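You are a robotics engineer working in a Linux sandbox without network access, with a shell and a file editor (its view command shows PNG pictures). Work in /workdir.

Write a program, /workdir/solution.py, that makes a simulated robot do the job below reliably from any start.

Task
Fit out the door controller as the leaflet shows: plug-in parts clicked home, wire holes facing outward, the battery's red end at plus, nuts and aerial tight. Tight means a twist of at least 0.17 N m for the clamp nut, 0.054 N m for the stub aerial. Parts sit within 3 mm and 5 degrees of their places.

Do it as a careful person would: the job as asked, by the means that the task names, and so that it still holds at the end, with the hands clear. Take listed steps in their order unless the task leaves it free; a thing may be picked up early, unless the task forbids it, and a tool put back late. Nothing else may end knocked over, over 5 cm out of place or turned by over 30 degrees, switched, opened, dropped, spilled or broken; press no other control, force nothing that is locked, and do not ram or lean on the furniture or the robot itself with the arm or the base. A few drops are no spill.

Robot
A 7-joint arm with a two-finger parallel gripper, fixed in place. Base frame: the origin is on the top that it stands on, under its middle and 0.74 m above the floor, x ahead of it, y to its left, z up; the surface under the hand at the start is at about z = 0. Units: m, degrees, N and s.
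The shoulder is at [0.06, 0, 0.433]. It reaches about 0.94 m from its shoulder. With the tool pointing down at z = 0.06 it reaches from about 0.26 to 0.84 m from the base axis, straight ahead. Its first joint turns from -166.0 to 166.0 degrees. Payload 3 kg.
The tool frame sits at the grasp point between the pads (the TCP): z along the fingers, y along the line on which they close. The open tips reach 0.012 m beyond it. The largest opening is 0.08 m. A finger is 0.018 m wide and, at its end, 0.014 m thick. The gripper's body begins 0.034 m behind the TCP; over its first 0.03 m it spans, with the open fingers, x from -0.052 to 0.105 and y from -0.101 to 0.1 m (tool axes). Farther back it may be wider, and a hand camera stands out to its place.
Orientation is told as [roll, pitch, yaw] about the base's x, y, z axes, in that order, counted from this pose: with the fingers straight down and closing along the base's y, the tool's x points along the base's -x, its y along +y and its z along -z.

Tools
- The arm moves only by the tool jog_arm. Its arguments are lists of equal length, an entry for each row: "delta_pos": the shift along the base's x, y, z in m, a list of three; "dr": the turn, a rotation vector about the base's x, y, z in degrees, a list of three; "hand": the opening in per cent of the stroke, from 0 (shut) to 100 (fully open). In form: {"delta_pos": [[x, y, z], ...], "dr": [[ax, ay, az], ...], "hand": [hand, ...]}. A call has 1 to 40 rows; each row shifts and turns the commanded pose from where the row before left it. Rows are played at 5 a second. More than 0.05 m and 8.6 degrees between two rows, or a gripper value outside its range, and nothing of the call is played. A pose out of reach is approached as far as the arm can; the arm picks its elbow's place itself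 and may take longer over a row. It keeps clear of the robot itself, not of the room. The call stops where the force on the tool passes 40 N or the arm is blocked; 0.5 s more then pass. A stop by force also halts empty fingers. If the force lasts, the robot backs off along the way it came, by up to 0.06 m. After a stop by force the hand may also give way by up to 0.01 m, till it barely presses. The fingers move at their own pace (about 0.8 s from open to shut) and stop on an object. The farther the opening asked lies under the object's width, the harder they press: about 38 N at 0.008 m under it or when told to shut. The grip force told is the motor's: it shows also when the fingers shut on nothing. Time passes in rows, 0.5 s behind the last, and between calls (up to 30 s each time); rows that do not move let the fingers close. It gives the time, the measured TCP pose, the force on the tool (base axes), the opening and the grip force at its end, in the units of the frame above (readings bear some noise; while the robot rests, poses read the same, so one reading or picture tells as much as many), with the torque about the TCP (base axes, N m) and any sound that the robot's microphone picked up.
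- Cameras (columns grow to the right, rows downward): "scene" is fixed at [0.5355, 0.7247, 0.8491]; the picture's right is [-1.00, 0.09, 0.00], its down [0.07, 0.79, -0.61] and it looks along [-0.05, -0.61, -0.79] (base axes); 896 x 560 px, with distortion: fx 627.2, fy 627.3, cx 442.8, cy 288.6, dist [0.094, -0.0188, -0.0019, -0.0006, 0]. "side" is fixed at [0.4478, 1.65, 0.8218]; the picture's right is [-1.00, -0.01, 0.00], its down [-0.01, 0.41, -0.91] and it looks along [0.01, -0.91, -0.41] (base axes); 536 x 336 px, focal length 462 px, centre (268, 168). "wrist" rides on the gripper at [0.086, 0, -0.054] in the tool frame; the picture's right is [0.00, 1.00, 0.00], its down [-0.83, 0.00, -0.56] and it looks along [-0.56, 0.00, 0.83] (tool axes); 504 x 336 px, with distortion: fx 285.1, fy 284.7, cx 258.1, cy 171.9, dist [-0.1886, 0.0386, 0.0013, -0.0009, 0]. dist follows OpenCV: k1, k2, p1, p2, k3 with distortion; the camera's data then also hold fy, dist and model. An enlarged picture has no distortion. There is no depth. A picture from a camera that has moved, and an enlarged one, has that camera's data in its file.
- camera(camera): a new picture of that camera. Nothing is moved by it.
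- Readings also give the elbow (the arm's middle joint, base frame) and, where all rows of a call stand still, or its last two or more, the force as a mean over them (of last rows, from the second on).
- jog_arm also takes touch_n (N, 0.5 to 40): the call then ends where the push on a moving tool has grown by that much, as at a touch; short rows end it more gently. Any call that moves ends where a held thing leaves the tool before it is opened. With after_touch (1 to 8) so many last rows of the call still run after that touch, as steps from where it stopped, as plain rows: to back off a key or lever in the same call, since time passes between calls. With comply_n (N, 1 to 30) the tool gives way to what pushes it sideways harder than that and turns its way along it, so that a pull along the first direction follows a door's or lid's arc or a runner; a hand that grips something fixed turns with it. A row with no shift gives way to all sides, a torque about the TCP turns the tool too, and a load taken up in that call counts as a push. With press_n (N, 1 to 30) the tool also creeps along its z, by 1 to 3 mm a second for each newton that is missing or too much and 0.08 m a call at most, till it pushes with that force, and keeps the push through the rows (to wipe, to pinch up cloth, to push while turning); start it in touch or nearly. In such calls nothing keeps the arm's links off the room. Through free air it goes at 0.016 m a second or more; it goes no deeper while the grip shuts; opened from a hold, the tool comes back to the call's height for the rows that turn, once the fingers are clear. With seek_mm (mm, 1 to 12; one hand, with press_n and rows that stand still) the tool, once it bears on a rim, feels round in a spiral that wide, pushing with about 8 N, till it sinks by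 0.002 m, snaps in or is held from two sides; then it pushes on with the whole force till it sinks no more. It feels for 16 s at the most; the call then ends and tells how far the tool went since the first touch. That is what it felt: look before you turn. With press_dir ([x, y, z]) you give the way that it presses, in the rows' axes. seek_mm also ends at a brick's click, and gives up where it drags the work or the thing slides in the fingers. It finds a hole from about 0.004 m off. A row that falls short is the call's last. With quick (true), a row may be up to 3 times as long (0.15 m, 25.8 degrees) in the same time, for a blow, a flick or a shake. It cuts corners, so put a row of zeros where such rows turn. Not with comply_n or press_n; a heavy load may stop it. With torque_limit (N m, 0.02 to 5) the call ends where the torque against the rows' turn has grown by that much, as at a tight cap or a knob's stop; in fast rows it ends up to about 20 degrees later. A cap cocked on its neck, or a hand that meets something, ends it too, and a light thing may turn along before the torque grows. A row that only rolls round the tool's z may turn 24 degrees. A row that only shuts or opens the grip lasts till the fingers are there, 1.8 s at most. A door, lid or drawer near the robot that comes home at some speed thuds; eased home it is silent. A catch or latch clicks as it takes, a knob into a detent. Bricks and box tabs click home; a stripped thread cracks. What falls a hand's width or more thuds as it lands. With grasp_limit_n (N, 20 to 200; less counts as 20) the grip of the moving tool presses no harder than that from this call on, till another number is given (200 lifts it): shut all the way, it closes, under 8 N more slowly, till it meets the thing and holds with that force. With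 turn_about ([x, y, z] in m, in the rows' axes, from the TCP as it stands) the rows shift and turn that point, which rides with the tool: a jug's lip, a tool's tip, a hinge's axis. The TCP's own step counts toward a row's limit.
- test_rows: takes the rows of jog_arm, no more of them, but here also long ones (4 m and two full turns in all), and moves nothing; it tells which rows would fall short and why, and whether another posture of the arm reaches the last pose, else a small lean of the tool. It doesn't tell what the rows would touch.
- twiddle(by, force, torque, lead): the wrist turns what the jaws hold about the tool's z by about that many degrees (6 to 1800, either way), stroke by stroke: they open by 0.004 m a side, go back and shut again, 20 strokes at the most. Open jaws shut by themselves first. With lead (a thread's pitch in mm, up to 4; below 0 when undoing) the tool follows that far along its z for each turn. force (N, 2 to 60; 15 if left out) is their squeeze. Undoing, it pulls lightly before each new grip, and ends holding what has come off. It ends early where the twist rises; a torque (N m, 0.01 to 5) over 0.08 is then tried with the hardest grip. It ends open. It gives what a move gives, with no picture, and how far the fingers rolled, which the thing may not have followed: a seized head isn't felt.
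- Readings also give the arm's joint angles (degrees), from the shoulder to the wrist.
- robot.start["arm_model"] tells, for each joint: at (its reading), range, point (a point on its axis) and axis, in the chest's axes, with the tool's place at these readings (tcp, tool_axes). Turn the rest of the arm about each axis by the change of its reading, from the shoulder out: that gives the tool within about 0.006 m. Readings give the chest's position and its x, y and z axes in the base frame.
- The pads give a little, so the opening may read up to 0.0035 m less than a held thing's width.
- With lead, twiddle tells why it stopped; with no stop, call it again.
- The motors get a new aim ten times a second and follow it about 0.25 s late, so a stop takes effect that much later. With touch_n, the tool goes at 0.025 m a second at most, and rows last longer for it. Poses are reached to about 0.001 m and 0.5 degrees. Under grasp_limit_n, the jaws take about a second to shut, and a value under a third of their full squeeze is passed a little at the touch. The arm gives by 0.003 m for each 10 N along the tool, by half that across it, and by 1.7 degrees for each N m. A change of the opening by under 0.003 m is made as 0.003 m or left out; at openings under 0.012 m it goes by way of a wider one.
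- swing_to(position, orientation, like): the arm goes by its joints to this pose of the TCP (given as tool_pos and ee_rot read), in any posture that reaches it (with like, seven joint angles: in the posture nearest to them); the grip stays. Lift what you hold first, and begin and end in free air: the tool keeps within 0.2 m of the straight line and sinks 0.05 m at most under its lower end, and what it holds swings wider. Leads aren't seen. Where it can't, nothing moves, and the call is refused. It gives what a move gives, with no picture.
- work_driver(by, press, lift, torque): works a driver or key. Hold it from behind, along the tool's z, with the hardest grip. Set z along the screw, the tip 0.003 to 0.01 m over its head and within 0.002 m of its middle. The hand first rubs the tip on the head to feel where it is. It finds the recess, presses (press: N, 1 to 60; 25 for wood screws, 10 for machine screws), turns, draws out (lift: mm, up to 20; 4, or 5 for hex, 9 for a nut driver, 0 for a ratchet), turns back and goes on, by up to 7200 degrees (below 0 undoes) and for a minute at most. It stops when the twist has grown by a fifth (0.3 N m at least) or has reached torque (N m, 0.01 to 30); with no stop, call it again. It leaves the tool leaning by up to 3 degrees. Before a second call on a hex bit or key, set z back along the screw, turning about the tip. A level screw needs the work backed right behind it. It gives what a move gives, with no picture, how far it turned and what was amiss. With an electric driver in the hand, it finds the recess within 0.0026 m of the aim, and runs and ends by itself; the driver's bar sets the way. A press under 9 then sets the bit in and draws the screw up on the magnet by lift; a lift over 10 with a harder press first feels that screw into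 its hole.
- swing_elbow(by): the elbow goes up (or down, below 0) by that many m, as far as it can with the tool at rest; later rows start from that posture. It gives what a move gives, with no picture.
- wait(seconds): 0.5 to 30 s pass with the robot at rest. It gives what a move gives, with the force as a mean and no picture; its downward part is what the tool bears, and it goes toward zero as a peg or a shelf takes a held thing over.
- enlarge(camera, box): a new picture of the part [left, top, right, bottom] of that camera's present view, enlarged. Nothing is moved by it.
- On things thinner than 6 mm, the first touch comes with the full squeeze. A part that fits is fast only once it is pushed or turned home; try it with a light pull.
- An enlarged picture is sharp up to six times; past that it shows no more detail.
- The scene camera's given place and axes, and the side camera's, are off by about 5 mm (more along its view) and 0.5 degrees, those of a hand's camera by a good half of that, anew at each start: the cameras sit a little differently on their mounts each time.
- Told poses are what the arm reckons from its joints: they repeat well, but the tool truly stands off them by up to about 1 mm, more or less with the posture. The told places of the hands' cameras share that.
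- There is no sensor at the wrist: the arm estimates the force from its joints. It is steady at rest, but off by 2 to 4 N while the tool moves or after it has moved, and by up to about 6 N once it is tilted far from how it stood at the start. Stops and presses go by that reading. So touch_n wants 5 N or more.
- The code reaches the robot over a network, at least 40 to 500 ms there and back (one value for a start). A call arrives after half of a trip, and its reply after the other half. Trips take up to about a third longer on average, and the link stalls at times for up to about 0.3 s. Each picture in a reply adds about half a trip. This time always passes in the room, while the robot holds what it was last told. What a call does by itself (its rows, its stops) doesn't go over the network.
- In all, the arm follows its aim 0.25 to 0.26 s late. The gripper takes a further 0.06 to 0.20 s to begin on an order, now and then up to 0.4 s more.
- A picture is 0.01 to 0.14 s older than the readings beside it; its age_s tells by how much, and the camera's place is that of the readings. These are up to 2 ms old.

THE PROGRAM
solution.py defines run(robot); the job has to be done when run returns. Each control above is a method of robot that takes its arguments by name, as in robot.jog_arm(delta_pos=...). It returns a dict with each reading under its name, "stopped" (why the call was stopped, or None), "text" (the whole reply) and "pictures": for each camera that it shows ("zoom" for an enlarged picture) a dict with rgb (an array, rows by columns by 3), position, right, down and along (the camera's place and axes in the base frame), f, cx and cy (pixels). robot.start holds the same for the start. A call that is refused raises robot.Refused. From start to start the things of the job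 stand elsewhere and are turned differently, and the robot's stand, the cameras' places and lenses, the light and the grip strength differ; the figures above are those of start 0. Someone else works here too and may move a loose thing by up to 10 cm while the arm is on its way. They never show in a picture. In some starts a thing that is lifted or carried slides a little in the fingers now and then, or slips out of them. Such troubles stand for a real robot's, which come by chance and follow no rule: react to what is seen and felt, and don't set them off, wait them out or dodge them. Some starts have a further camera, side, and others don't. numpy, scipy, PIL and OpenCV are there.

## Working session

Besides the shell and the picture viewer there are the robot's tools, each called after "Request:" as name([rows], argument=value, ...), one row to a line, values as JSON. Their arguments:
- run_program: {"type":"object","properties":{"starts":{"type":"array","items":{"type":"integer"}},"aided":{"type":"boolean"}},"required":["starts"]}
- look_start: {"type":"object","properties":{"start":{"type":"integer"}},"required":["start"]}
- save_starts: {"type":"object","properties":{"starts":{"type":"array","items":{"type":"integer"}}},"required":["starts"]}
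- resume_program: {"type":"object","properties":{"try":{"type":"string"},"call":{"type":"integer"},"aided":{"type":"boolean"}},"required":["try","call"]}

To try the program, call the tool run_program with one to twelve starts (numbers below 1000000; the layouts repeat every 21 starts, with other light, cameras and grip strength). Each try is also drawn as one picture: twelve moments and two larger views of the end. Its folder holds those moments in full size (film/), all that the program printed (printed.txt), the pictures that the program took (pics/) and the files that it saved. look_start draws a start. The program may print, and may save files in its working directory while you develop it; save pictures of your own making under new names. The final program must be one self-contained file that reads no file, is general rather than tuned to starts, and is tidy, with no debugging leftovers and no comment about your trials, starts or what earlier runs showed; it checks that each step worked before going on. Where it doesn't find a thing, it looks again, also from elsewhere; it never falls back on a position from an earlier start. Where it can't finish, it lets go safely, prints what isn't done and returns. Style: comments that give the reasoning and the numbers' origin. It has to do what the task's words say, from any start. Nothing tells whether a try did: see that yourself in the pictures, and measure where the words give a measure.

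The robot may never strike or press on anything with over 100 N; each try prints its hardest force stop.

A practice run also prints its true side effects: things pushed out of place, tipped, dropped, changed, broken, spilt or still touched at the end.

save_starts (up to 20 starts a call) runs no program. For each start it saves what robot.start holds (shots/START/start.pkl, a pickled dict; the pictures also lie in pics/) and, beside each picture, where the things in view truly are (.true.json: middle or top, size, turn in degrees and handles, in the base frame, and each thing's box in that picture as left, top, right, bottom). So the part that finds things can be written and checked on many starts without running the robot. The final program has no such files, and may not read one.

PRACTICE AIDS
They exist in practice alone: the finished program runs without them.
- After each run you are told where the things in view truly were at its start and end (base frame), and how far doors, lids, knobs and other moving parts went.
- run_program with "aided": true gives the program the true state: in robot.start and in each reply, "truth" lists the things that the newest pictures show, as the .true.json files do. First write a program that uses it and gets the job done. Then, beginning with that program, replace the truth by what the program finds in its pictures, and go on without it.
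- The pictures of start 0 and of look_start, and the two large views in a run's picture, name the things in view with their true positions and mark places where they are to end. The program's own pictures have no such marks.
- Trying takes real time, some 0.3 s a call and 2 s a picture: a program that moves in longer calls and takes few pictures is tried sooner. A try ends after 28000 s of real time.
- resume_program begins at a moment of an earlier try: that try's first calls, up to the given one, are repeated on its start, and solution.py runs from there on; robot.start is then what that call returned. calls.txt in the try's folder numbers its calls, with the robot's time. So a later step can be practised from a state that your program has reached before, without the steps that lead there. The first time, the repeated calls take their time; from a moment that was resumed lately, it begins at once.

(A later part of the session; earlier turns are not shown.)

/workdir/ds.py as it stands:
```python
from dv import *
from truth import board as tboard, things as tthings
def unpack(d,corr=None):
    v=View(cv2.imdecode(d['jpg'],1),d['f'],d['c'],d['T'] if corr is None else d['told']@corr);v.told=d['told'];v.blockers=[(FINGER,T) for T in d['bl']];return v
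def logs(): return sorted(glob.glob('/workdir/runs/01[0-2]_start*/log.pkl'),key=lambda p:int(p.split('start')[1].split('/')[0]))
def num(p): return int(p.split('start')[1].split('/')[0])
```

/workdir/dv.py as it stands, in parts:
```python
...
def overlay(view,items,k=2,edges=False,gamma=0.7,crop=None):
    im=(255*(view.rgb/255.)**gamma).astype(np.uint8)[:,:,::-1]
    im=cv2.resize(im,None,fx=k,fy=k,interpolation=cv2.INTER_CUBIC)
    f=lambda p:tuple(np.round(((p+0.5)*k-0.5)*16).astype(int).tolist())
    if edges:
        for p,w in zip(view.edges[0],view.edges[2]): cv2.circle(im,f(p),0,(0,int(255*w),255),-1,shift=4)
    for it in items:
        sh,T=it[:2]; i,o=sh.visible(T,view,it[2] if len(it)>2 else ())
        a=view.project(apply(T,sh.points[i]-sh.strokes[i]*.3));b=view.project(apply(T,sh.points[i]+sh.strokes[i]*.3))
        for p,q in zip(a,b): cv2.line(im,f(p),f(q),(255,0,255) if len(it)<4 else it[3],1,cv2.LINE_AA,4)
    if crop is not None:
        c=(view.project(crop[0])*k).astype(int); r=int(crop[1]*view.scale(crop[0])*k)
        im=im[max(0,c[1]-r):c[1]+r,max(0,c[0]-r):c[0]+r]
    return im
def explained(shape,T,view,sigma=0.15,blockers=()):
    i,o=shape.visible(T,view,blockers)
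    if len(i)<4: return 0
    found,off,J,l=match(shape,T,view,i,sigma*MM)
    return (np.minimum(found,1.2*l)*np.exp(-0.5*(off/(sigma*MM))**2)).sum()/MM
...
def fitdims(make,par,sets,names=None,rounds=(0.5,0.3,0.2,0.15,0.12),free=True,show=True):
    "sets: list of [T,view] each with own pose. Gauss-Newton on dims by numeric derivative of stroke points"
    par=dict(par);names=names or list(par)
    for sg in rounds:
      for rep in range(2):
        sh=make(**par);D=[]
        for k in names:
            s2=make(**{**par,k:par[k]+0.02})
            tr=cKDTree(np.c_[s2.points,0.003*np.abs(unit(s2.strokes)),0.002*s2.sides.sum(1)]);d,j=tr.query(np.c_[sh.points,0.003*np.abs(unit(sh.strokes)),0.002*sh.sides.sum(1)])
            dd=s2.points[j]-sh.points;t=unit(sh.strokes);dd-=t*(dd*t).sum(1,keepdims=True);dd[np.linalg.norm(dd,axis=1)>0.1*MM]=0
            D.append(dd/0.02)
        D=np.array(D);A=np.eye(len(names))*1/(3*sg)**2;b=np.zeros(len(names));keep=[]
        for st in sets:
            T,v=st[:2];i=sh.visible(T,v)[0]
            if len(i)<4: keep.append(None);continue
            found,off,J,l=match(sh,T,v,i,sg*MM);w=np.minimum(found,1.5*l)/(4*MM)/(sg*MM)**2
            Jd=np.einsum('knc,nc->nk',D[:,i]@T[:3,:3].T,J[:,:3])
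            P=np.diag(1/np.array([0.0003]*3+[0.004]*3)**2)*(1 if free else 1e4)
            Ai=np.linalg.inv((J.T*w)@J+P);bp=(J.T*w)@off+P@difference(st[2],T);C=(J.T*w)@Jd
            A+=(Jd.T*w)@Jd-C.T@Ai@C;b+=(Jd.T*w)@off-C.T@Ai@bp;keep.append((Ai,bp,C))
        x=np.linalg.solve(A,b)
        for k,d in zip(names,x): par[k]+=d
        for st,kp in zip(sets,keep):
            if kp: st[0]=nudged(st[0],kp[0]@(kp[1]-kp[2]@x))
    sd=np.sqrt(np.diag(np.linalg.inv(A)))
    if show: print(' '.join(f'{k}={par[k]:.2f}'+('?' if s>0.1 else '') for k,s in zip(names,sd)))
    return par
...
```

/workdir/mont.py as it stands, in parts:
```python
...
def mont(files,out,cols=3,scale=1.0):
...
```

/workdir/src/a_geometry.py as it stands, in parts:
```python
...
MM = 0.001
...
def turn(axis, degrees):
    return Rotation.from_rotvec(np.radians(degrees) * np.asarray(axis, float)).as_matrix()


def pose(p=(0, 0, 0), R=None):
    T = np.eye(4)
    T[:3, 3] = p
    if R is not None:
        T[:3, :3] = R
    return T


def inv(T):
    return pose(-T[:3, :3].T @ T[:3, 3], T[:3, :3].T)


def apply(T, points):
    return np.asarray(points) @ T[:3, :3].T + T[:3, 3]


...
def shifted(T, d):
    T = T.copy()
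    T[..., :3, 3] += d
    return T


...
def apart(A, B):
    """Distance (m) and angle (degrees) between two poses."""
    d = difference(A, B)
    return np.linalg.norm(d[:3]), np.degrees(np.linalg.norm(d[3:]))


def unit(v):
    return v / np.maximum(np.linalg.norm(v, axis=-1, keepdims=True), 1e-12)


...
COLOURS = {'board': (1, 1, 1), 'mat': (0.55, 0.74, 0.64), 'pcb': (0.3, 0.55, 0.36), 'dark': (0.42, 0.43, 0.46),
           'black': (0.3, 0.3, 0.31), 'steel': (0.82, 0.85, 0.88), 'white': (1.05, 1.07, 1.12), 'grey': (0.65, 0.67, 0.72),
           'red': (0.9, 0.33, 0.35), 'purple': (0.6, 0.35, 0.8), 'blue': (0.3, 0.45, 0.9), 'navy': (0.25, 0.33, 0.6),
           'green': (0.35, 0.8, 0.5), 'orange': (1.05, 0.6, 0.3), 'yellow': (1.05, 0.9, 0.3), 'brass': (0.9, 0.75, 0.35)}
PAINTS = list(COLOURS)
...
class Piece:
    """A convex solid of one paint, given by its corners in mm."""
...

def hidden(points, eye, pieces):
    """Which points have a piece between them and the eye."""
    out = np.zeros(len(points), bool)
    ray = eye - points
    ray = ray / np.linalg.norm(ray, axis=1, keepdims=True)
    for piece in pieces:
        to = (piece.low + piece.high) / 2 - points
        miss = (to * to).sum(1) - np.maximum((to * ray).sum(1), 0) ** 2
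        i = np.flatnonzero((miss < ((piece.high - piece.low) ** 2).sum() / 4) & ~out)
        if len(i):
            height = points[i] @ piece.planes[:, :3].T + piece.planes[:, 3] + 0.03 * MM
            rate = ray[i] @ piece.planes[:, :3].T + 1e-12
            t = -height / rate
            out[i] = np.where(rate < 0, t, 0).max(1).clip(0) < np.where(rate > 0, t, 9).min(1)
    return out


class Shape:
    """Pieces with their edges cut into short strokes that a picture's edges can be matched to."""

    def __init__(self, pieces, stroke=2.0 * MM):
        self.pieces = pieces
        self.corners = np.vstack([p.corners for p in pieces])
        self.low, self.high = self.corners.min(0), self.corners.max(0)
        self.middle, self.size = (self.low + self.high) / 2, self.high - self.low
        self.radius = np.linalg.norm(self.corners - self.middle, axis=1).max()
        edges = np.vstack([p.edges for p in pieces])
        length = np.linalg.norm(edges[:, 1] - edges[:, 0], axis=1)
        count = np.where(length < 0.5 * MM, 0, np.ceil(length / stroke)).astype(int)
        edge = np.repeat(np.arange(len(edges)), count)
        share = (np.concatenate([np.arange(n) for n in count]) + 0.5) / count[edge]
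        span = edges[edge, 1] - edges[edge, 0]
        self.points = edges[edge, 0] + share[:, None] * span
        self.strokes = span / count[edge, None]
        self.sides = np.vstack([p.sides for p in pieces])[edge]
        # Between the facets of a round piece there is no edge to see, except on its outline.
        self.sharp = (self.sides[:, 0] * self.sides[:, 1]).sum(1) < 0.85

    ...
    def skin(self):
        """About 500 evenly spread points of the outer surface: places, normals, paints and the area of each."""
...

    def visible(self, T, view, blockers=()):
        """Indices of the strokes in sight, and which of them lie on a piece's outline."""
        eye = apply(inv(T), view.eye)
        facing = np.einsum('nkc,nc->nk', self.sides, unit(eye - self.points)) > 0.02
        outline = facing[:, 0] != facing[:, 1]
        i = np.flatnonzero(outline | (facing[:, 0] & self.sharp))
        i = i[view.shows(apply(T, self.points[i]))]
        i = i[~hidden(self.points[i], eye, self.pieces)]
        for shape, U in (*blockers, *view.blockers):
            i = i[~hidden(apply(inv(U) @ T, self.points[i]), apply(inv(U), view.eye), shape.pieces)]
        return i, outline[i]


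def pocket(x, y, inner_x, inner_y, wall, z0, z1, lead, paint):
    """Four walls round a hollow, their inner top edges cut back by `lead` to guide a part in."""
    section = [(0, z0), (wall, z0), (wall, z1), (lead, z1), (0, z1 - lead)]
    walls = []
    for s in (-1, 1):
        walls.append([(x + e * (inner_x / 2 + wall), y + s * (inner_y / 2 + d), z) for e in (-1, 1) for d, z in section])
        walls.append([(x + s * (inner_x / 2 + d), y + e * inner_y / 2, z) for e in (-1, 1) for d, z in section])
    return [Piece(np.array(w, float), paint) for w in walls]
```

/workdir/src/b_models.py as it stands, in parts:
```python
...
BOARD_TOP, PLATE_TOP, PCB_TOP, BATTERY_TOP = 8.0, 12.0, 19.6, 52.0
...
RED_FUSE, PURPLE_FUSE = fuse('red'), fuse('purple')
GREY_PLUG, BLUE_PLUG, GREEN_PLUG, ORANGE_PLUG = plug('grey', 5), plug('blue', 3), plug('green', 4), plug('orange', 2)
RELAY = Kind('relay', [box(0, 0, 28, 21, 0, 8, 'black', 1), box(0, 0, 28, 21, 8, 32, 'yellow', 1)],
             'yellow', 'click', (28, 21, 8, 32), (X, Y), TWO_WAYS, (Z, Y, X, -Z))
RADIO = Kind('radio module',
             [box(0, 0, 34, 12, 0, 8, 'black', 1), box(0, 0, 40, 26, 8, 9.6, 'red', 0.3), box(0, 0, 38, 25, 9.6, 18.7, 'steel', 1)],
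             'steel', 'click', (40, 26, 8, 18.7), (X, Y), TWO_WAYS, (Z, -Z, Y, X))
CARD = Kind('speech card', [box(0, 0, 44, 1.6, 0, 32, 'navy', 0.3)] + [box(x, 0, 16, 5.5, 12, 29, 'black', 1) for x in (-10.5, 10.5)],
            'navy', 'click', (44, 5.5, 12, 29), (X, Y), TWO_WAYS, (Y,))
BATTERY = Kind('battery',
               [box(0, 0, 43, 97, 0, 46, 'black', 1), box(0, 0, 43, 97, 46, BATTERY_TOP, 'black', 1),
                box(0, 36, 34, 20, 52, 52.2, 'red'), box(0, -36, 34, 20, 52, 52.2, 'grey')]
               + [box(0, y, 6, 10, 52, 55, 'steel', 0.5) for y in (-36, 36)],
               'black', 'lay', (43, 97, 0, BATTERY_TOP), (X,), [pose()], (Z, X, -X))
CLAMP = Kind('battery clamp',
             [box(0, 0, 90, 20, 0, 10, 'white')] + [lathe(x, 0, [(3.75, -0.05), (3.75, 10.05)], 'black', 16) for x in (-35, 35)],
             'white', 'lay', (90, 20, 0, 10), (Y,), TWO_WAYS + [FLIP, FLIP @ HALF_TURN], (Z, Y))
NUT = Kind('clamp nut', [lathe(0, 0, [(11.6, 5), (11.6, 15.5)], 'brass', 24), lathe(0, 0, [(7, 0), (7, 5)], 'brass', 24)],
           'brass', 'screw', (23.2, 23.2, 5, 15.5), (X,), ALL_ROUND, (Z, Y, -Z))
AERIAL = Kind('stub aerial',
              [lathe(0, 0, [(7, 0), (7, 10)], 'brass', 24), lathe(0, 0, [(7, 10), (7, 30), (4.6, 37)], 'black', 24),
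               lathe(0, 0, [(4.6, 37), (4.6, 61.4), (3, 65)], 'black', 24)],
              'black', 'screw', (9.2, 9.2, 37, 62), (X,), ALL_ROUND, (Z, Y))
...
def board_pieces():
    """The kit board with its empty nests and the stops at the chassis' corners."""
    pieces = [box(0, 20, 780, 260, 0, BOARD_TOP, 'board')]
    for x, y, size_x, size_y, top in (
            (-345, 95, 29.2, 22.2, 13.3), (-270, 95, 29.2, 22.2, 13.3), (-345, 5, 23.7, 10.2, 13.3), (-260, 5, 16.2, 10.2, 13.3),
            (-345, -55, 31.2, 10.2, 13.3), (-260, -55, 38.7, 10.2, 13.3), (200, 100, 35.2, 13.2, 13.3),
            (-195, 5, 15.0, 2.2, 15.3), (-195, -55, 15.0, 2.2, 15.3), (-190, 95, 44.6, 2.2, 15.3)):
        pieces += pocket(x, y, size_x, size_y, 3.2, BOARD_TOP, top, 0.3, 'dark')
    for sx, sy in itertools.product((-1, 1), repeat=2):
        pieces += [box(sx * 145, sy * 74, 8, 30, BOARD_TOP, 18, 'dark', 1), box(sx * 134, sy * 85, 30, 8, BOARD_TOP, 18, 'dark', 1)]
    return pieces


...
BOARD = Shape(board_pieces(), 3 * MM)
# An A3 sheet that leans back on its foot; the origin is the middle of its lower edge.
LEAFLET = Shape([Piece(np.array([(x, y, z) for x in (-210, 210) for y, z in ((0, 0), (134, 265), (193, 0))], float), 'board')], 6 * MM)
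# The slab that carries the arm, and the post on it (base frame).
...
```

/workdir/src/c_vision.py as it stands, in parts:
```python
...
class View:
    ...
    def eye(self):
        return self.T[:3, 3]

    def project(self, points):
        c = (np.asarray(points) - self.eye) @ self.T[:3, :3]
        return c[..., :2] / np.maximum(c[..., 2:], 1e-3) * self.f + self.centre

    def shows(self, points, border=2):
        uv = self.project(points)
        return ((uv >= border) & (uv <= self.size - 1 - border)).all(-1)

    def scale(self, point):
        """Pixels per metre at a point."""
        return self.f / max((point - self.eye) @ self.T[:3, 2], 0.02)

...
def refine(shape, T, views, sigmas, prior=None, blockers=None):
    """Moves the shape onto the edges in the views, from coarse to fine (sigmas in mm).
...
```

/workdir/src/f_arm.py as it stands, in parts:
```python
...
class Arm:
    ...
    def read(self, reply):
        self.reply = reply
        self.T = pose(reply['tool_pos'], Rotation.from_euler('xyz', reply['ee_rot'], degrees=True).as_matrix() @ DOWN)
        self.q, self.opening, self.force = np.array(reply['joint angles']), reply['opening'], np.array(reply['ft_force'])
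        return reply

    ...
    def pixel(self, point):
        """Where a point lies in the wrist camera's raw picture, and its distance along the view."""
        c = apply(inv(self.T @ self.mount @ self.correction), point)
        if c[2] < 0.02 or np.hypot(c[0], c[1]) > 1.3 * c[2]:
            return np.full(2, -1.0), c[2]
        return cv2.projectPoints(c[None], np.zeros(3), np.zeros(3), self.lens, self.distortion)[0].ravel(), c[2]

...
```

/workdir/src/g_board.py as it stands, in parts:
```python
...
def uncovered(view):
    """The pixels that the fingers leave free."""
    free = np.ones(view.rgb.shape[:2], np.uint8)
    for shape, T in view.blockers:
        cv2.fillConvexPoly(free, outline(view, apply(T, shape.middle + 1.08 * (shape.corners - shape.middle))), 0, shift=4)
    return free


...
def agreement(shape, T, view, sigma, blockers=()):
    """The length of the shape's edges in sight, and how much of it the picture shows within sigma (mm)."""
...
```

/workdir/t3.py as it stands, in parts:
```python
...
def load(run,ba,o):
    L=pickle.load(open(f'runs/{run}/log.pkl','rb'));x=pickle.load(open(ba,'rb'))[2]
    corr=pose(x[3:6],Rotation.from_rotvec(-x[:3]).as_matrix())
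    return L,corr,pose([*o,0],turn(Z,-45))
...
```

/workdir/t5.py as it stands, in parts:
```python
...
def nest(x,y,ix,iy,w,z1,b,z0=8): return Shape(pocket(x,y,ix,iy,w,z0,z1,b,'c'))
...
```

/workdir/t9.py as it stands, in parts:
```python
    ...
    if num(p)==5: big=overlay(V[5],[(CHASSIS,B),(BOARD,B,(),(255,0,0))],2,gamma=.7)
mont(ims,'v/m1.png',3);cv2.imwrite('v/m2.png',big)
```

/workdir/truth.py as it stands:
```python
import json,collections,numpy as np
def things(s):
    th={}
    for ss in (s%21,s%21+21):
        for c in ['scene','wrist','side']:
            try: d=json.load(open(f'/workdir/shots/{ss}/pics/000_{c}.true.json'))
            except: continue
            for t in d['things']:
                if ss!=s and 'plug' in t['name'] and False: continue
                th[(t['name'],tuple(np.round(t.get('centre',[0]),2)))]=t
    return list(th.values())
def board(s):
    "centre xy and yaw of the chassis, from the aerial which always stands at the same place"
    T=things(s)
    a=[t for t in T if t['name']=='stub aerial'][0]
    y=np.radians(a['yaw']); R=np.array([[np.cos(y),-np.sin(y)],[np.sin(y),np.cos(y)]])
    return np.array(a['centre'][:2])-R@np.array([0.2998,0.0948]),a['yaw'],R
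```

View /workdir/start0/pics/000_scene.png

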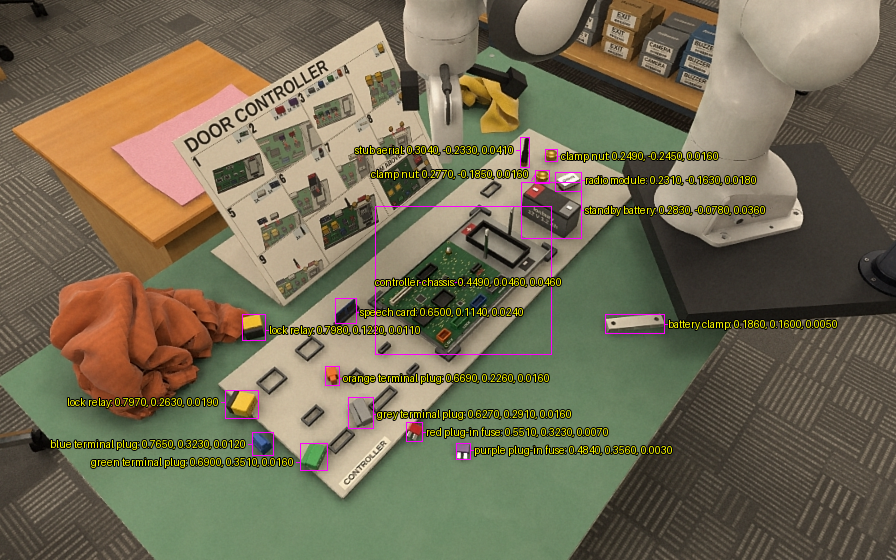

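```bash
cd /workdir && cat > t10.py <<'E'
from ds import *
p=logs()[0];L=pickle.load(open(p,'rb'))
for t in L['things']: print({k:(np.round(v,3).tolist() if isinstance(v,(list,float)) and not (isinstance(v,list) and v and isinstance(v[0],dict)) else v) for k,v in t.items() if k!='box'})
E
python3 t10.py; ls runs runs/010_start0 | head -50
```

```text
{'name': 'standby battery', 'centre': [0.283, -0.078, 0.036], 'size': [0.043, 0.097, 0.055], 'yaw': -135.0, 'tilt': 0, 'foot_top_z': [0.008, 0.063]}
{'name': 'battery clamp', 'centre': [0.186, 0.16, 0.005], 'size': [0.09, 0.02, 0.01], 'yaw': 2.0, 'tilt': 0, 'foot_top_z': [0.0, 0.01]}
{'name': 'orange terminal plug', 'centre': [0.669, 0.226, 0.016], 'size': [0.015, 0.016, 0.024], 'yaw': -78.0, 'tilt': 90, 'foot_top_z': [0.008, 0.023]}
{'name': 'green terminal plug', 'centre': [0.69, 0.351, 0.016], 'size': [0.03, 0.016, 0.024], 'yaw': -113.0, 'tilt': 90, 'foot_top_z': [0.008, 0.024]}
{'name': 'blue terminal plug', 'centre': [0.765, 0.323, 0.012], 'size': [0.022, 0.016, 0.024], 'yaw': 133.0, 'tilt': 180, 'foot_top_z': [0.0, 0.024]}
{'name': 'grey terminal plug', 'centre': [0.627, 0.291, 0.016], 'size': [0.038, 0.016, 0.024], 'yaw': -68.0, 'tilt': 90, 'foot_top_z': [0.008, 0.024]}
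{'name': 'lock relay', 'centre': [0.797, 0.263, 0.019], 'size': [0.028, 0.021, 0.032], 'yaw': -110.0, 'tilt': 90, 'foot_top_z': [0.008, 0.029]}
{'name': 'lock relay', 'centre': [0.798, 0.122, 0.011], 'size': [0.028, 0.021, 0.032], 'yaw': 14.0, 'tilt': 90, 'foot_top_z': [0.0, 0.022]}
{'name': 'purple plug-in fuse', 'centre': [0.484, 0.356, 0.003], 'size': [0.019, 0.006, 0.021], 'yaw': -9.0, 'tilt': 90, 'foot_top_z': [0.0, 0.006]}
{'name': 'red plug-in fuse', 'centre': [0.551, 0.323, 0.007], 'size': [0.019, 0.006, 0.021], 'yaw': -24.0, 'tilt': 81, 'foot_top_z': [-0.001, 0.015]}
{'name': 'speech card', 'centre': [0.65, 0.114, 0.024], 'size': [0.044, 0.005, 0.032], 'yaw': -135.0, 'tilt': 2, 'foot_top_z': [0.008, 0.04]}
{'name': 'radio module', 'centre': [0.231, -0.163, 0.018], 'size': [0.04, 0.026, 0.019], 'yaw': 27.0, 'tilt': 0, 'foot_top_z': [0.008, 0.027]}
{'name': 'clamp nut', 'centre': [0.277, -0.185, 0.016], 'size': [0.023, 0.023, 0.016], 'yaw': -47.0, 'tilt': 0, 'foot_top_z': [0.008, 0.024]}
{'name': 'clamp nut', 'centre': [0.249, -0.245, 0.016], 'size': [0.023, 0.023, 0.016], 'yaw': 133.0, 'tilt': 0, 'foot_top_z': [0.008, 0.024]}
{'name': 'stub aerial', 'centre': [0.304, -0.233, 0.041], 'size': [0.014, 0.014, 0.065], 'yaw': -135.0, 'tilt': 0, 'foot_top_z': [0.008, 0.073]}
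{'name': 'controller chassis', 'centre': [0.449, 0.046, 0.046], 'size': [0.28, 0.16, 0.076], 'yaw': -135.0, 'tilt': 0, 'foot_top_z': [0.008, 0.084]}
{'name': 'controller kit board', 'centre': [0.463, 0.032, 0.009], 'size': [0.8, 0.27, 0.018], 'yaw': -135.0, 'tilt': 0, 'foot_top_z': [0.0, 0.018]}
{'name': 'controller leaflet', 'centre': [0.677, -0.138, 0.133], 'size': [0.42, 0.193, 0.265], 'yaw': -134.0, 'tilt': 0, 'foot_top_z': [0.0, 0.265]}
{'name': 'orange t-shirt', 'centre': [0.954, 0.153, 0.044], 'corners': [[1.053, 0.162, 0.061], [0.941, 0.267, 0.003], [0.807, 0.098, 0.007], [0.98, 0.025, 0.01]], 'top_z': 0.144, 'own_corners': [[0.882, 0.214, 0.004], [0.975, 0.159, 0.002], [0.815, 0.118, 0.001], [0.948, 0.244, 0.001]], 'lies_open': 0.12, 'neck': [1.01, 0.052, 0.004]}
{'name': 'yellow duster', 'centre': [0.35, -0.451, 0.021], 'corners': [[0.374, -0.348, 0.001], [0.295, -0.357, 0.015], [0.295, -0.512, 0.006], [0.441, -0.48, 0.001]], 'top_z': 0.06, 'own_corners': [[0.441, -0.48, 0.001], [0.352, -0.515, 0.001], [0.365, -0.508, 0.003], [0.374, -0.348, 0.001]], 'lies_open': 0.22}
runs:
003_start1
004_start0
005_start7
006_start1
006_start3
007_start0
008_start0
008_start2
008_start5
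009_start0
009_start1
009_start12
009_start2
009_start5
009_start8
010_start0
010_start1
010_start12
010_start2
010_start5
010_start8

runs/010_start0:
cal.pkl
calls.txt
film
film.png
log.pkl
out.txt
pics
printed.txt
solution.py
```

```bash
cd /workdir && cat > t10.py <<'E'
from ds import *
import collections
C=collections.defaultdict(list)
for s in range(21):
    c,yaw,R=tboard(s)
    for t in tthings(s):
        if any(k in t['name'] for k in 'plug relay card radio nut aerial battery fuse'.split()): continue
        p=(np.array(t['centre'][:2])-c)@R
        C[t['name']].append((s,*(p*1000).round().astype(int).tolist(),tuple(t.get('size',[t.get('top_z')])),round((t.get('yaw',yaw)-yaw+180)%360-180)))
for k,v in C.items(): print(k,len(v),v[:21] if 'chassis' not in k else '')
E
python3 t10.py | cut -c1-1300
```

```text
controller chassis 12 
controller leaflet 11 [(1, -18, 282, (0.42, 0.193, 0.265), 4), (4, 22, 284, (0.42, 0.193, 0.265), 2), (7, -39, 292, (0.42, 0.193, 0.265), 1), (9, 5, 294, (0.42, 0.193, 0.265), 1), (10, -15, 273, (0.42, 0.193, 0.265), 0), (11, 25, 283, (0.42, 0.193, 0.265), -2), (12, 1, 298, (0.42, 0.193, 0.265), 0), (14, 20, 291, (0.42, 0.193, 0.265), 0), (15, 27, 302, (0.42, 0.193, 0.265), 0), (18, -54, 283, (0.42, 0.193, 0.265), 2), (19, 31, 288, (0.42, 0.193, 0.265), 0)]
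controller kit board 3 [(2, 0, 20, (0.8, 0.27, 0.018), 0), (3, -1, 21, (0.8, 0.27, 0.018), 0), (8, 0, 20, (0.8, 0.27, 0.018), 0)]
orange t-shirt 5 [(3, -433, 281, (0.144,), 0), (6, -433, 282, (0.144,), 0), (9, -433, 282, (0.144,), 0), (10, -433, 282, (0.144,), 0), (13, -433, 281, (0.144,), 0)]
yellow duster 1 [(10, 422, 282, (0.06,), 0)]
```

```bash
cd /workdir && sed -i "s/box(0, 20, 780, 260, 0, BOARD_TOP, 'board')/box(0, 20, 800, 270, 0, BOARD_TOP, 'board')/" src/b_models.py && cat > t10.py <<'E'
from ds import *
ims=[]
for p in logs()[:6]:
    L=pickle.load(open(p,'rb'));B,corr=pickle.load(open(p.replace('log.pkl','cal.pkl'),'rb'))
    lf=[t for t in L['things'] if 'leaflet' in t['name']]
    if not lf: continue
    lf=lf[0];U=pose([*lf['centre'][:2],0],turn(Z,lf['yaw']))@pose([0,-.0965,0])
    V=[unpack(d,corr) for d in L['first'][:3]]
    if num(p) in(0,5,12): ims+=[overlay(v,[(BOARD,B),(LEAFLET,U,(),(255,0,0))],1) for v in V]
mont(ims,'v/m1.png',3)
E
python3 t10.py
```

```text
(no output)
```

View /workdir/v/m1.png

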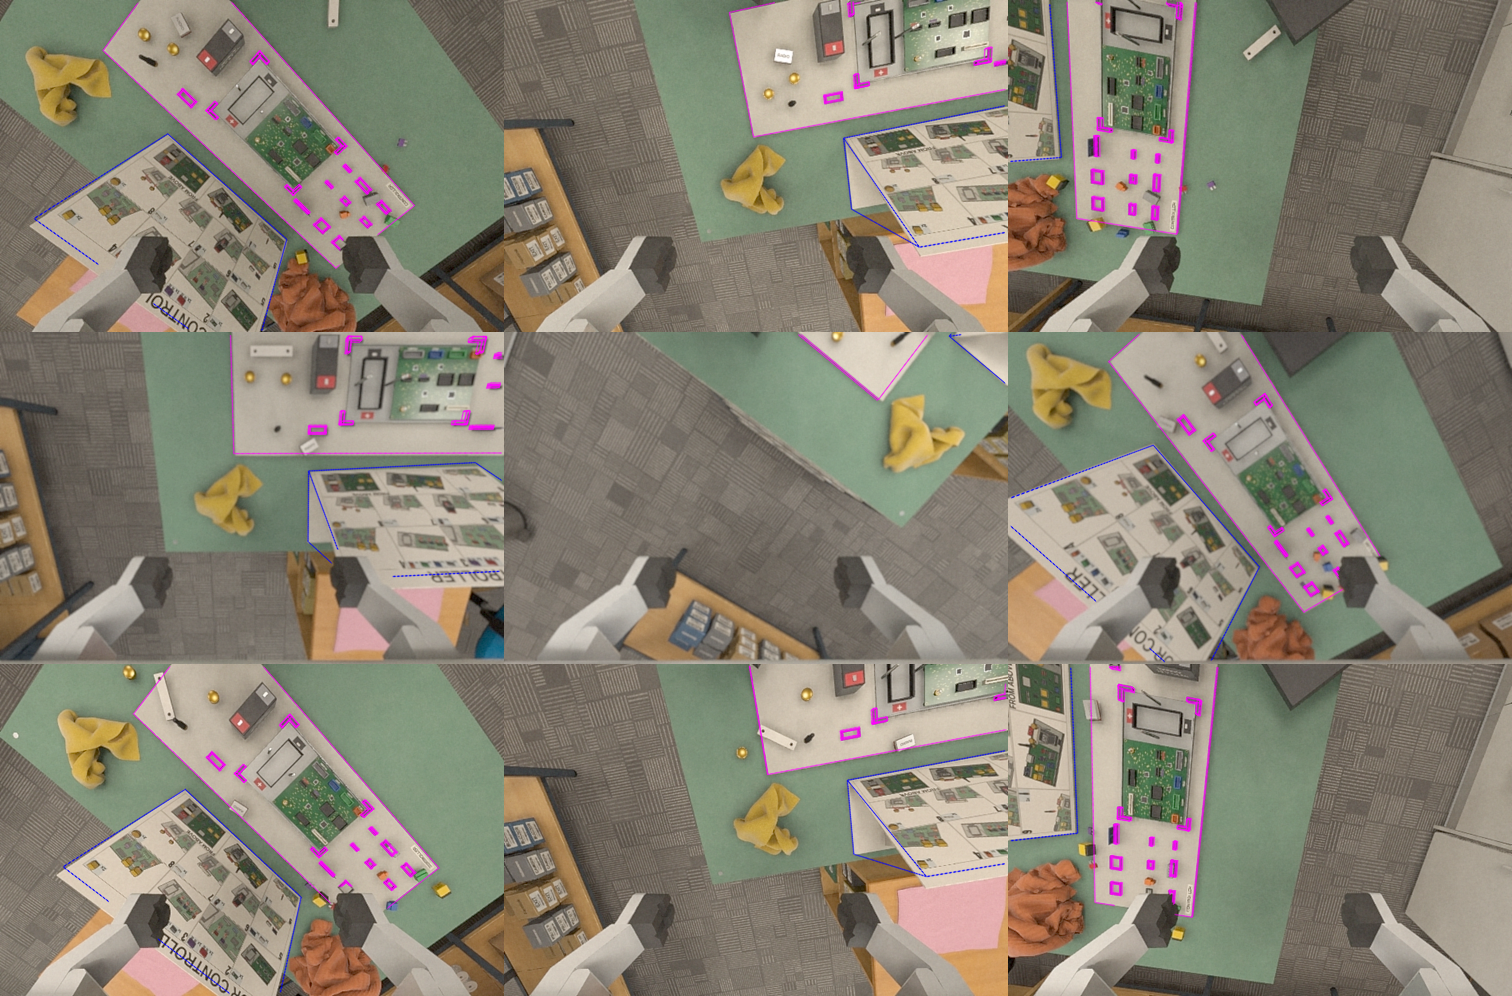

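```bash
cd /workdir && cat > t10.py <<'E'
from ds import *
S=[]
for p in logs()[:6]:
    L=pickle.load(open(p,'rb'));B,corr=pickle.load(open(p.replace('log.pkl','cal.pkl'),'rb'))
    lf=[t for t in L['things'] if 'leaflet' in t['name']]
    if not lf: continue
    lf=lf[0];U=pose([*lf['centre'][:2],0],turn(Z,lf['yaw']))@pose([0,-.0965,0])
    S.append((U,[unpack(d,corr) for d in L['first'][:3]+L['survey']]))
def mk(ty,tz,ly=0,lz=0): return Shape([Piece(np.array([(x, y, z) for x in (-210, 210) for y, z in ((ly, lz), (ty, tz), (193, 0))], float), 'board')], 6 * MM)
for ty in (140,150,160,170,180,190):
    print(ty,[round(sum(agreement(mk(ty,tz),U,v,1.5)[1] for U,V in S for v in V),2) for tz in(255,260,265,270)])
E
python3 t10.py
```

```text
140 [np.float64(16.85), np.float64(16.65), np.float64(16.67), np.float64(15.89)]
150 [np.float64(16.52), np.float64(16.75), np.float64(18.39), np.float64(17.46)]
160 [np.float64(15.66), np.float64(14.96), np.float64(15.26), np.float64(15.78)]
170 [np.float64(13.94), np.float64(14.2), np.float64(14.14), np.float64(14.34)]
180 [np.float64(13.47), np.float64(13.69), np.float64(13.76), np.float64(13.92)]
190 [np.float64(13.34), np.float64(13.28), np.float64(13.39), np.float64(13.59)]
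```

```bash
cd /workdir && ./snap.sh pre_parts >/dev/null; python3 - <<'E'
import re
p='src/b_models.py';s=open(p).read()
s=s.replace("((0, 0), (134, 265), (193, 0))","((0, 0), (150, 265), (193, 0))").replace("# An A3 sheet that leans back on its foot","# A sheet that leans back on its foot")
open(p,'w').write(s)
p='src/a_geometry.py';s=open(p).read()
a=s.index("def hidden(");b=s.index("class Shape:")
s=s[:a]+s[b:]
s=s.replace("""        edges = np.vstack([p.edges for p in pieces])
""","""        self.centres = np.array([(p.low + p.high) / 2 for p in pieces])
        self.radii = np.array([np.linalg.norm(p.high - p.low) / 2 for p in pieces])
        edges = np.vstack([p.edges for p in pieces])
""")
a=s.index("    def visible(");b=s.index("def pocket(")
s=s[:a]+'''    def hides(self, points, eye):
        """Which points have one of the pieces between them and the eye."""
        out = np.zeros(len(points), bool)
        ray = unit(eye - points)
        # Only rays that pass through the ball round a piece need the exact test.
        along = self.centres @ ray.T - (points * ray).sum(1)
        squared = (self.centres ** 2).sum(1)[:, None] - 2 * self.centres @ points.T + (points ** 2).sum(1)
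        close = squared - np.maximum(along, 0) ** 2 < self.radii[:, None] ** 2
        for k in np.flatnonzero(close.any(1)):
            i, planes = np.flatnonzero(close[k] & ~out), self.pieces[k].planes
            rate = ray[i] @ planes[:, :3].T + 1e-12
            t = -(points[i] @ planes[:, :3].T + planes[:, 3] + 0.03 * MM) / rate
            out[i] = np.where(rate < 0, t, 0).max(1).clip(0) < np.where(rate > 0, t, 9).min(1)
        return out

    def unhidden(self, points, i, T, view, blockers):
        """Those of the indices i whose points, on this shape at T, the view shows."""
        i = i[view.shows(apply(T, points[i]))]
        for shape, U in ((self, T), *blockers, *view.blockers):
            i = i[~shape.hides(apply(inv(U) @ T, points[i]), apply(inv(U), view.eye))]
        return i

    def visible(self, T, view, blockers=()):
        """Indices of the strokes in sight."""
        facing = np.einsum('nkc,nc->nk', self.sides, unit(apply(inv(T), view.eye) - self.points)) > 0.02
        return self.unhidden(self.points, np.flatnonzero((facing[:, 0] != facing[:, 1]) | (facing[:, 0] & self.sharp)), T, view, blockers)


'''+s[b:]
open(p,'w').write(s)
for p in('src/c_vision.py','src/g_board.py','dv.py'):
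    s=open(p).read()
    s=re.sub(r"(\.visible\([^()]*\))\[0\]",r"\1",s)
    s=s.replace("i,o=sh.visible","i=sh.visible").replace("i,o=shape.visible","i=shape.visible")
    open(p,'w').write(s)
E
grep -n "visible\|hidden" src/*.py dv.py | cut -c1-170
cat > src/h_parts.py <<'E'


# ---------------------------------------------------------------- telling how a part lies

TURNS = 8  # directions that an edge in a picture is sorted into


def shades(rgb):
    """Brightness, redness and greenness as logarithms, so that shade changes the first alone."""
    r, g, b = np.moveaxis(np.log(np.asarray(rgb, np.float32) + 0.04), -1, 0)
    return np.stack([(r + g + b) / 3, (r - b) / 2, (2 * g - r - b) / 3], -1)


def misfit(shade, paint):
    """Half the squared number of standard deviations by which pixels differ from a paint."""
    mean = shades(COLOURS[paint])
    d = shade - mean
    spread = 0.03 + 0.22 * np.hypot(mean[1], mean[2]) + 0.02 * np.maximum(-shade[..., 0], 0)
    light = np.maximum(d[..., 0] - 0.2, 0) + np.maximum(-0.55 - d[..., 0], 0)
    return 0.5 * ((d[..., 1] ** 2 + d[..., 2] ** 2) / spread ** 2 + (light / 0.15) ** 2) + np.log(spread / 0.03)


class Sheet:
    """One picture as layers that tell how well an edge of some direction, or some paint, fits each pixel."""

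    def __init__(self, view, white, shape, point):
        self.view, self.shape, self.scale = view, shape, view.scale(point) * MM
        shade = shades(cv2.GaussianBlur(view.rgb.astype(np.float32), (0, 0), 1.0) / white)
        ground = np.minimum(np.min([misfit(shade, paint) for paint in ('board', 'mat', 'dark')], 0), 5)
        self.paints = np.unique(shape.skin[2])
        self.colours = [np.clip((ground - misfit(shade, PAINTS[k])) / 3, -1, 1) for k in self.paints]
        place, normal, weight = view.edges
        direction = np.arctan2(normal[:, 1], normal[:, 0]) / np.pi * TURNS
        self.distances = []
        for k in range(TURNS):
            u, v = place[(np.abs((direction - k + TURNS / 2) % TURNS - TURNS / 2) < 0.85) & (weight > 0.3)].round().astype(int).T
            empty = np.ones(view.rgb.shape[:2], np.uint8)
            empty[v, u] = 0
            self.distances.append(cv2.distanceTransform(empty, cv2.DIST_L2, 3) / self.scale)

    def blur(self, sigma):
        """Makes the layers forgive about sigma mm."""
        edges = [np.exp(-0.5 * (d / max(sigma, 1 / self.scale)) ** 2) - 0.3 for d in self.distances]
        self.layers = np.array(edges + [cv2.GaussianBlur(c, (0, 0), max(0.5 * sigma * self.scale, 0.5)) for c in self.colours])

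    def probes(self, T, blockers=()):
        """Points on the shape in sight, the layer that each has to match, and its weight (mm of edge, or mm2 / 3 of face)."""
        shape, view = self.shape, self.view
        i = shape.visible(T, view, blockers)
        span = (view.project(apply(T, shape.points[i] + shape.strokes[i] / 2))
                - view.project(apply(T, shape.points[i] - shape.strokes[i] / 2)))
        direction = np.round(np.arctan2(span[:, 0], -span[:, 1]) / np.pi * TURNS).astype(int) % TURNS
        # Edges that lie side by side, as those of a bevel do, share one line in the picture.
        uv = view.project(apply(T, shape.points[i])) / self.scale
        kin = np.exp(-0.5 * (((uv[:, None] - uv) ** 2).sum(-1) / 1.2 ** 2)) * (direction[:, None] == direction)
        length = np.linalg.norm(span, axis=1) / self.scale
        length = length / np.maximum(kin @ length / 3, 1)
        points, normals, paints, area = shape.skin
        facing = (normals * unit(apply(inv(T), view.eye) - points)).sum(1)
        j = shape.unhidden(points, np.flatnonzero(facing > 0.05), T, view, blockers)
        return (np.vstack([shape.points[i], points[j]]), np.r_[direction, TURNS + np.searchsorted(self.paints, paints[j])],
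                np.r_[length, facing[j] * area / MM ** 2 / 3].astype(np.float32))

    def score(self, probes, T, shifts=np.zeros((1, 3))):
        """The match at each of the poses T, each of them moved by each of the shifts."""
        points, layer, weight = probes
        middle = apply(T[0], self.shape.middle)
        moves = self.view.project(middle + shifts) - self.view.project(middle)
        uv = (self.view.project(place(T, points)).astype(np.float32)[:, None] + moves[:, None].astype(np.float32) + 0.5).astype(np.int32)
        width, height = self.view.size
        return self.layers[layer, uv[..., 1].clip(0, height - 1), uv[..., 0].clip(0, width - 1)] @ weight


def upright(up):
    """A rotation that brings the direction `up` to the top."""
    return turn(unit(np.cross(up, Z)) if abs(up[2]) < 0.999 else X, np.degrees(np.arccos(np.clip(up[2], -1, 1))))


def turned_apart(kind, A, B):
    """The angle between two attitudes of a part, not counting turns that leave it as it was."""
    cosines = [(np.trace(A[:3, :3].T @ B[:3, :3] @ S[:3, :3]) - 1) / 2 for S in kind.same]
    return np.degrees(np.arccos(np.clip(max(cosines), -1, 1)))


@functools.cache
def attitudes(kind):
    """The different ways in which a part can lie on level ground, 15 degrees apart."""
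    found = []
    for up, yaw in itertools.product(kind.rests, range(0, 360, 15)):
        R = turn(Z, yaw) @ upright(up)
        if all(turned_apart(kind, R, other) > 5 for other in found):
            found.append(R)
    return found


def best_distinct(kind, scored, count, angle):
    """The best few of (score, pose) that are different from each other."""
    kept = []
    for score, T in sorted(scored, key=lambda s: -s[0]):
        middle = apply(T, kind.shape.middle)
        if len(kept) < count and all(turned_apart(kind, T, U) > angle or np.linalg.norm(apply(U, kind.shape.middle) - middle) > angle * 0.3 * MM
                                     for _, U in kept):
            kept.append((score, T))
    return kept


def interpret(kind, views, white, point, blockers):
    """The poses near a point that best explain the views, as (score, pose) with the best first."""
    shape, rng = kind.shape, np.random.default_rng(0)
    sheets = [Sheet(view, white, shape, point) for view in views]
    # First every attitude, on a grid of places and on the table, the board or a nest.
    span = np.arange(-12, 13, 3) * max(1, shape.radius / 0.03)
    shifts = np.array(list(itertools.product(span, span, (0, 4, 8, 12)))) * MM
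    scored = []
    for sheet in sheets:
        sheet.blur(2.0)
    for R in attitudes(kind):
        T = pose(np.r_[(point - R @ shape.middle)[:2], -(shape.corners @ R[2]).min()], R)
        scores = sum(sheet.score(sheet.probes(T), T[None], shifts)[0] for sheet in sheets)
        scored.append((scores.max(), shifted(T, shifts[scores.argmax()])))
    # Then the best of them are shaken about, which also finds a part that leans on something.
    for sigma, count, angle in ((1.5, 14, 20), (1.0, 10, 12), (0.7, 7, 8)):
        for sheet in sheets:
            sheet.blur(sigma)
        seeds, scored = best_distinct(kind, scored, count, angle), []
        for _, T in seeds:
            for size in (5, 3, 2):
                turns = Rotation.from_rotvec(rng.normal(size=(80, 3)) * np.radians(size * sigma)).as_matrix()
                tries = np.tile(T, (81, 1, 1))
                tries[1:, :3, :3] = turns @ T[:3, :3]
                tries[1:, :3, 3] = apply(T, shape.middle) - tries[1:, :3, :3] @ shape.middle + rng.normal(size=(80, 3)) * size * sigma * 0.15 * MM
                scores = sum(sheet.score(sheet.probes(T), tries)[:, 0] for sheet in sheets)
                T = tries[scores.argmax()]
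            scored.append((scores.max(), T))
    for sheet in sheets:
        sheet.blur(0.4)
    seeds, scored = best_distinct(kind, scored, 5, 8), []
    for _, T in seeds:
        T = refine(shape, T, views, (1, 0.8, 0.6, 0.5, 0.4, 0.3, 0.3, 0.25, 0.25), blockers=[blockers] * len(views))[0]
        scored.append((sum(sheet.score(sheet.probes(T, blockers), T[None])[0, 0] for sheet in sheets), T))
    return best_distinct(kind, scored, 5, 15)


def whiteness(views, board):
    """The kit board's colour as the camera shows it."""
    spots = apply(board, np.array([(x, y, BOARD_TOP) for x in range(-380, 390, 10) for y in range(-105, 150, 10) if abs(x) > 160 or y > 100]) * MM)
    colours = []
    for view in views:
        u, v = view.project(spots[view.shows(spots)]).round().astype(int).T
        colours.append(view.rgb[v, u][uncovered(view)[v, u] > 0])
    return np.median(np.vstack(colours), 0).astype(np.float32)
E
cat >> ds.py <<'E'
KINDS={'red plug-in fuse':RED_FUSE,'purple plug-in fuse':PURPLE_FUSE,'grey terminal plug':GREY_PLUG,'blue terminal plug':BLUE_PLUG,'green terminal plug':GREEN_PLUG,'orange terminal plug':ORANGE_PLUG,'lock relay':RELAY,'radio module':RADIO,'speech card':CARD,'standby battery':BATTERY,'battery clamp':CLAMP,'clamp nut':NUT,'stub aerial':AERIAL}
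def load(p):
    L=pickle.load(open(p,'rb'));B,corr=pickle.load(open(p.replace('log.pkl','cal.pkl'),'rb'));return L,B,corr
def sq(im,n=160): return cv2.resize(im,(n,n),interpolation=cv2.INTER_AREA) if im.size else np.zeros((n,n,3),np.uint8)
E
cat > t11.py <<'E'
from ds import *
import sys
for p in logs():
    if num(p) not in map(int,sys.argv[1:]): continue
    L,B,corr=load(p);white=whiteness([unpack(d,corr) for d in L['survey']],B);print(num(p),white);ims=[];R=[]
    for k,t in enumerate(L['parts']):
        kind=KINDS[t['name']];V=[unpack(d,corr) for j,d in L['close'] if j==k]
        if not V: R.append(None);continue
        t0=time.time();c=np.array(t['centre']);r=interpret(kind,V,white,c+[.004,-.003,0],[(BOARD,B)]);T=r[0][1];R.append(T)
        print(f"{kind.name:14s}",len(V),[round(float(s)/len(V)) for s,_ in r[:3]],((apply(T,kind.shape.middle)-c)*1e3).round(1),round(np.degrees(np.arccos(T[2,2]))),t['tilt'],round(time.time()-t0,1))
        ims+=[sq(overlay(v,[(kind.shape,T)],1,crop=(c,kind.shape.radius*1.25)),140) for v in (V*3)[:3]]
    pickle.dump(R,open(p.replace('log.pkl','fit.pkl'),'wb'));mont(ims,f'v/f{num(p)}.png',9)
E
export OMP_NUM_THREADS=1 OPENBLAS_NUM_THREADS=1; python3 t11.py 0
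```

```text
src/a_geometry.py:175:    def unhidden(self, points, i, T, view, blockers):
src/a_geometry.py:182:    def visible(self, T, view, blockers=()):
src/a_geometry.py:185:        return self.unhidden(self.points, np.flatnonzero((facing[:, 0] != facing[:, 1]) | (facing[:, 0] & self.sharp)), T, view, blockers)
src/c_vision.py:129:            sight, seen_at = [shape.visible(T, v, b) for v, b in zip(views, blockers)], T
src/g_board.py:91:    index = shape.visible(T, view, blockers)
dv.py:16:        sh,T=it[:2]; i=sh.visible(T,view,it[2] if len(it)>2 else ())
dv.py:24:    i=shape.visible(T,view,blockers)
dv.py:38:                I,p=evidence(sh,T,v,sh.visible(T,v),sg)
dv.py:62:            T,v=st[:2];i=sh.visible(T,v)
0 [163. 149. 128.]
blue plug      3 [201, 191, 121] [-0.3  3.1 -1. ] 180 180 10.1
relay          3 [318, 222, 202] [ 0.6  2.1 -2.3] 90 90 6.5
green plug     3 [294, 218, 159] [ 0.   2.9 -1.6] 90 90 10.5
grey plug      3 [91, 32, 23] [-0.3  2.6 -1.4] 91 90 12.0
orange plug    3 [200, 169, 137] [ 0.3  2.  -1.7] 90 90 7.7
red fuse       3 [110, 59] [-0.3  2.3 -0.7] 82 81 4.1
purple fuse    3 [114, 61, 25] [ 0.1  2.9 -0.9] 91 90 4.0
speech card    3 [-32, -34, -35] [  4.3   0.6 -15.2] 56 2 4.9
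battery clamp  3 [-34, -121, -139] [-0.   1.1 -2.2] 0 0 3.7
battery        3 [435, -123, -454] [ 0.1  1.5 -2.1] 0 0 26.6
clamp nut      3 [148, 130, 119] [ 0.9  0.9 -1. ] 1 0 2.9
stub aerial    3 [141, -55, -74] [ 0.8  1.  -1. ] 0 0 3.5
radio module   3 [68, -47, -86] [ 0.6  0.7 -2.1] 1 0 7.4
clamp nut      3 [156, 146, 120] [ 0.5  1.6 -0.7] 5 0 2.6
```

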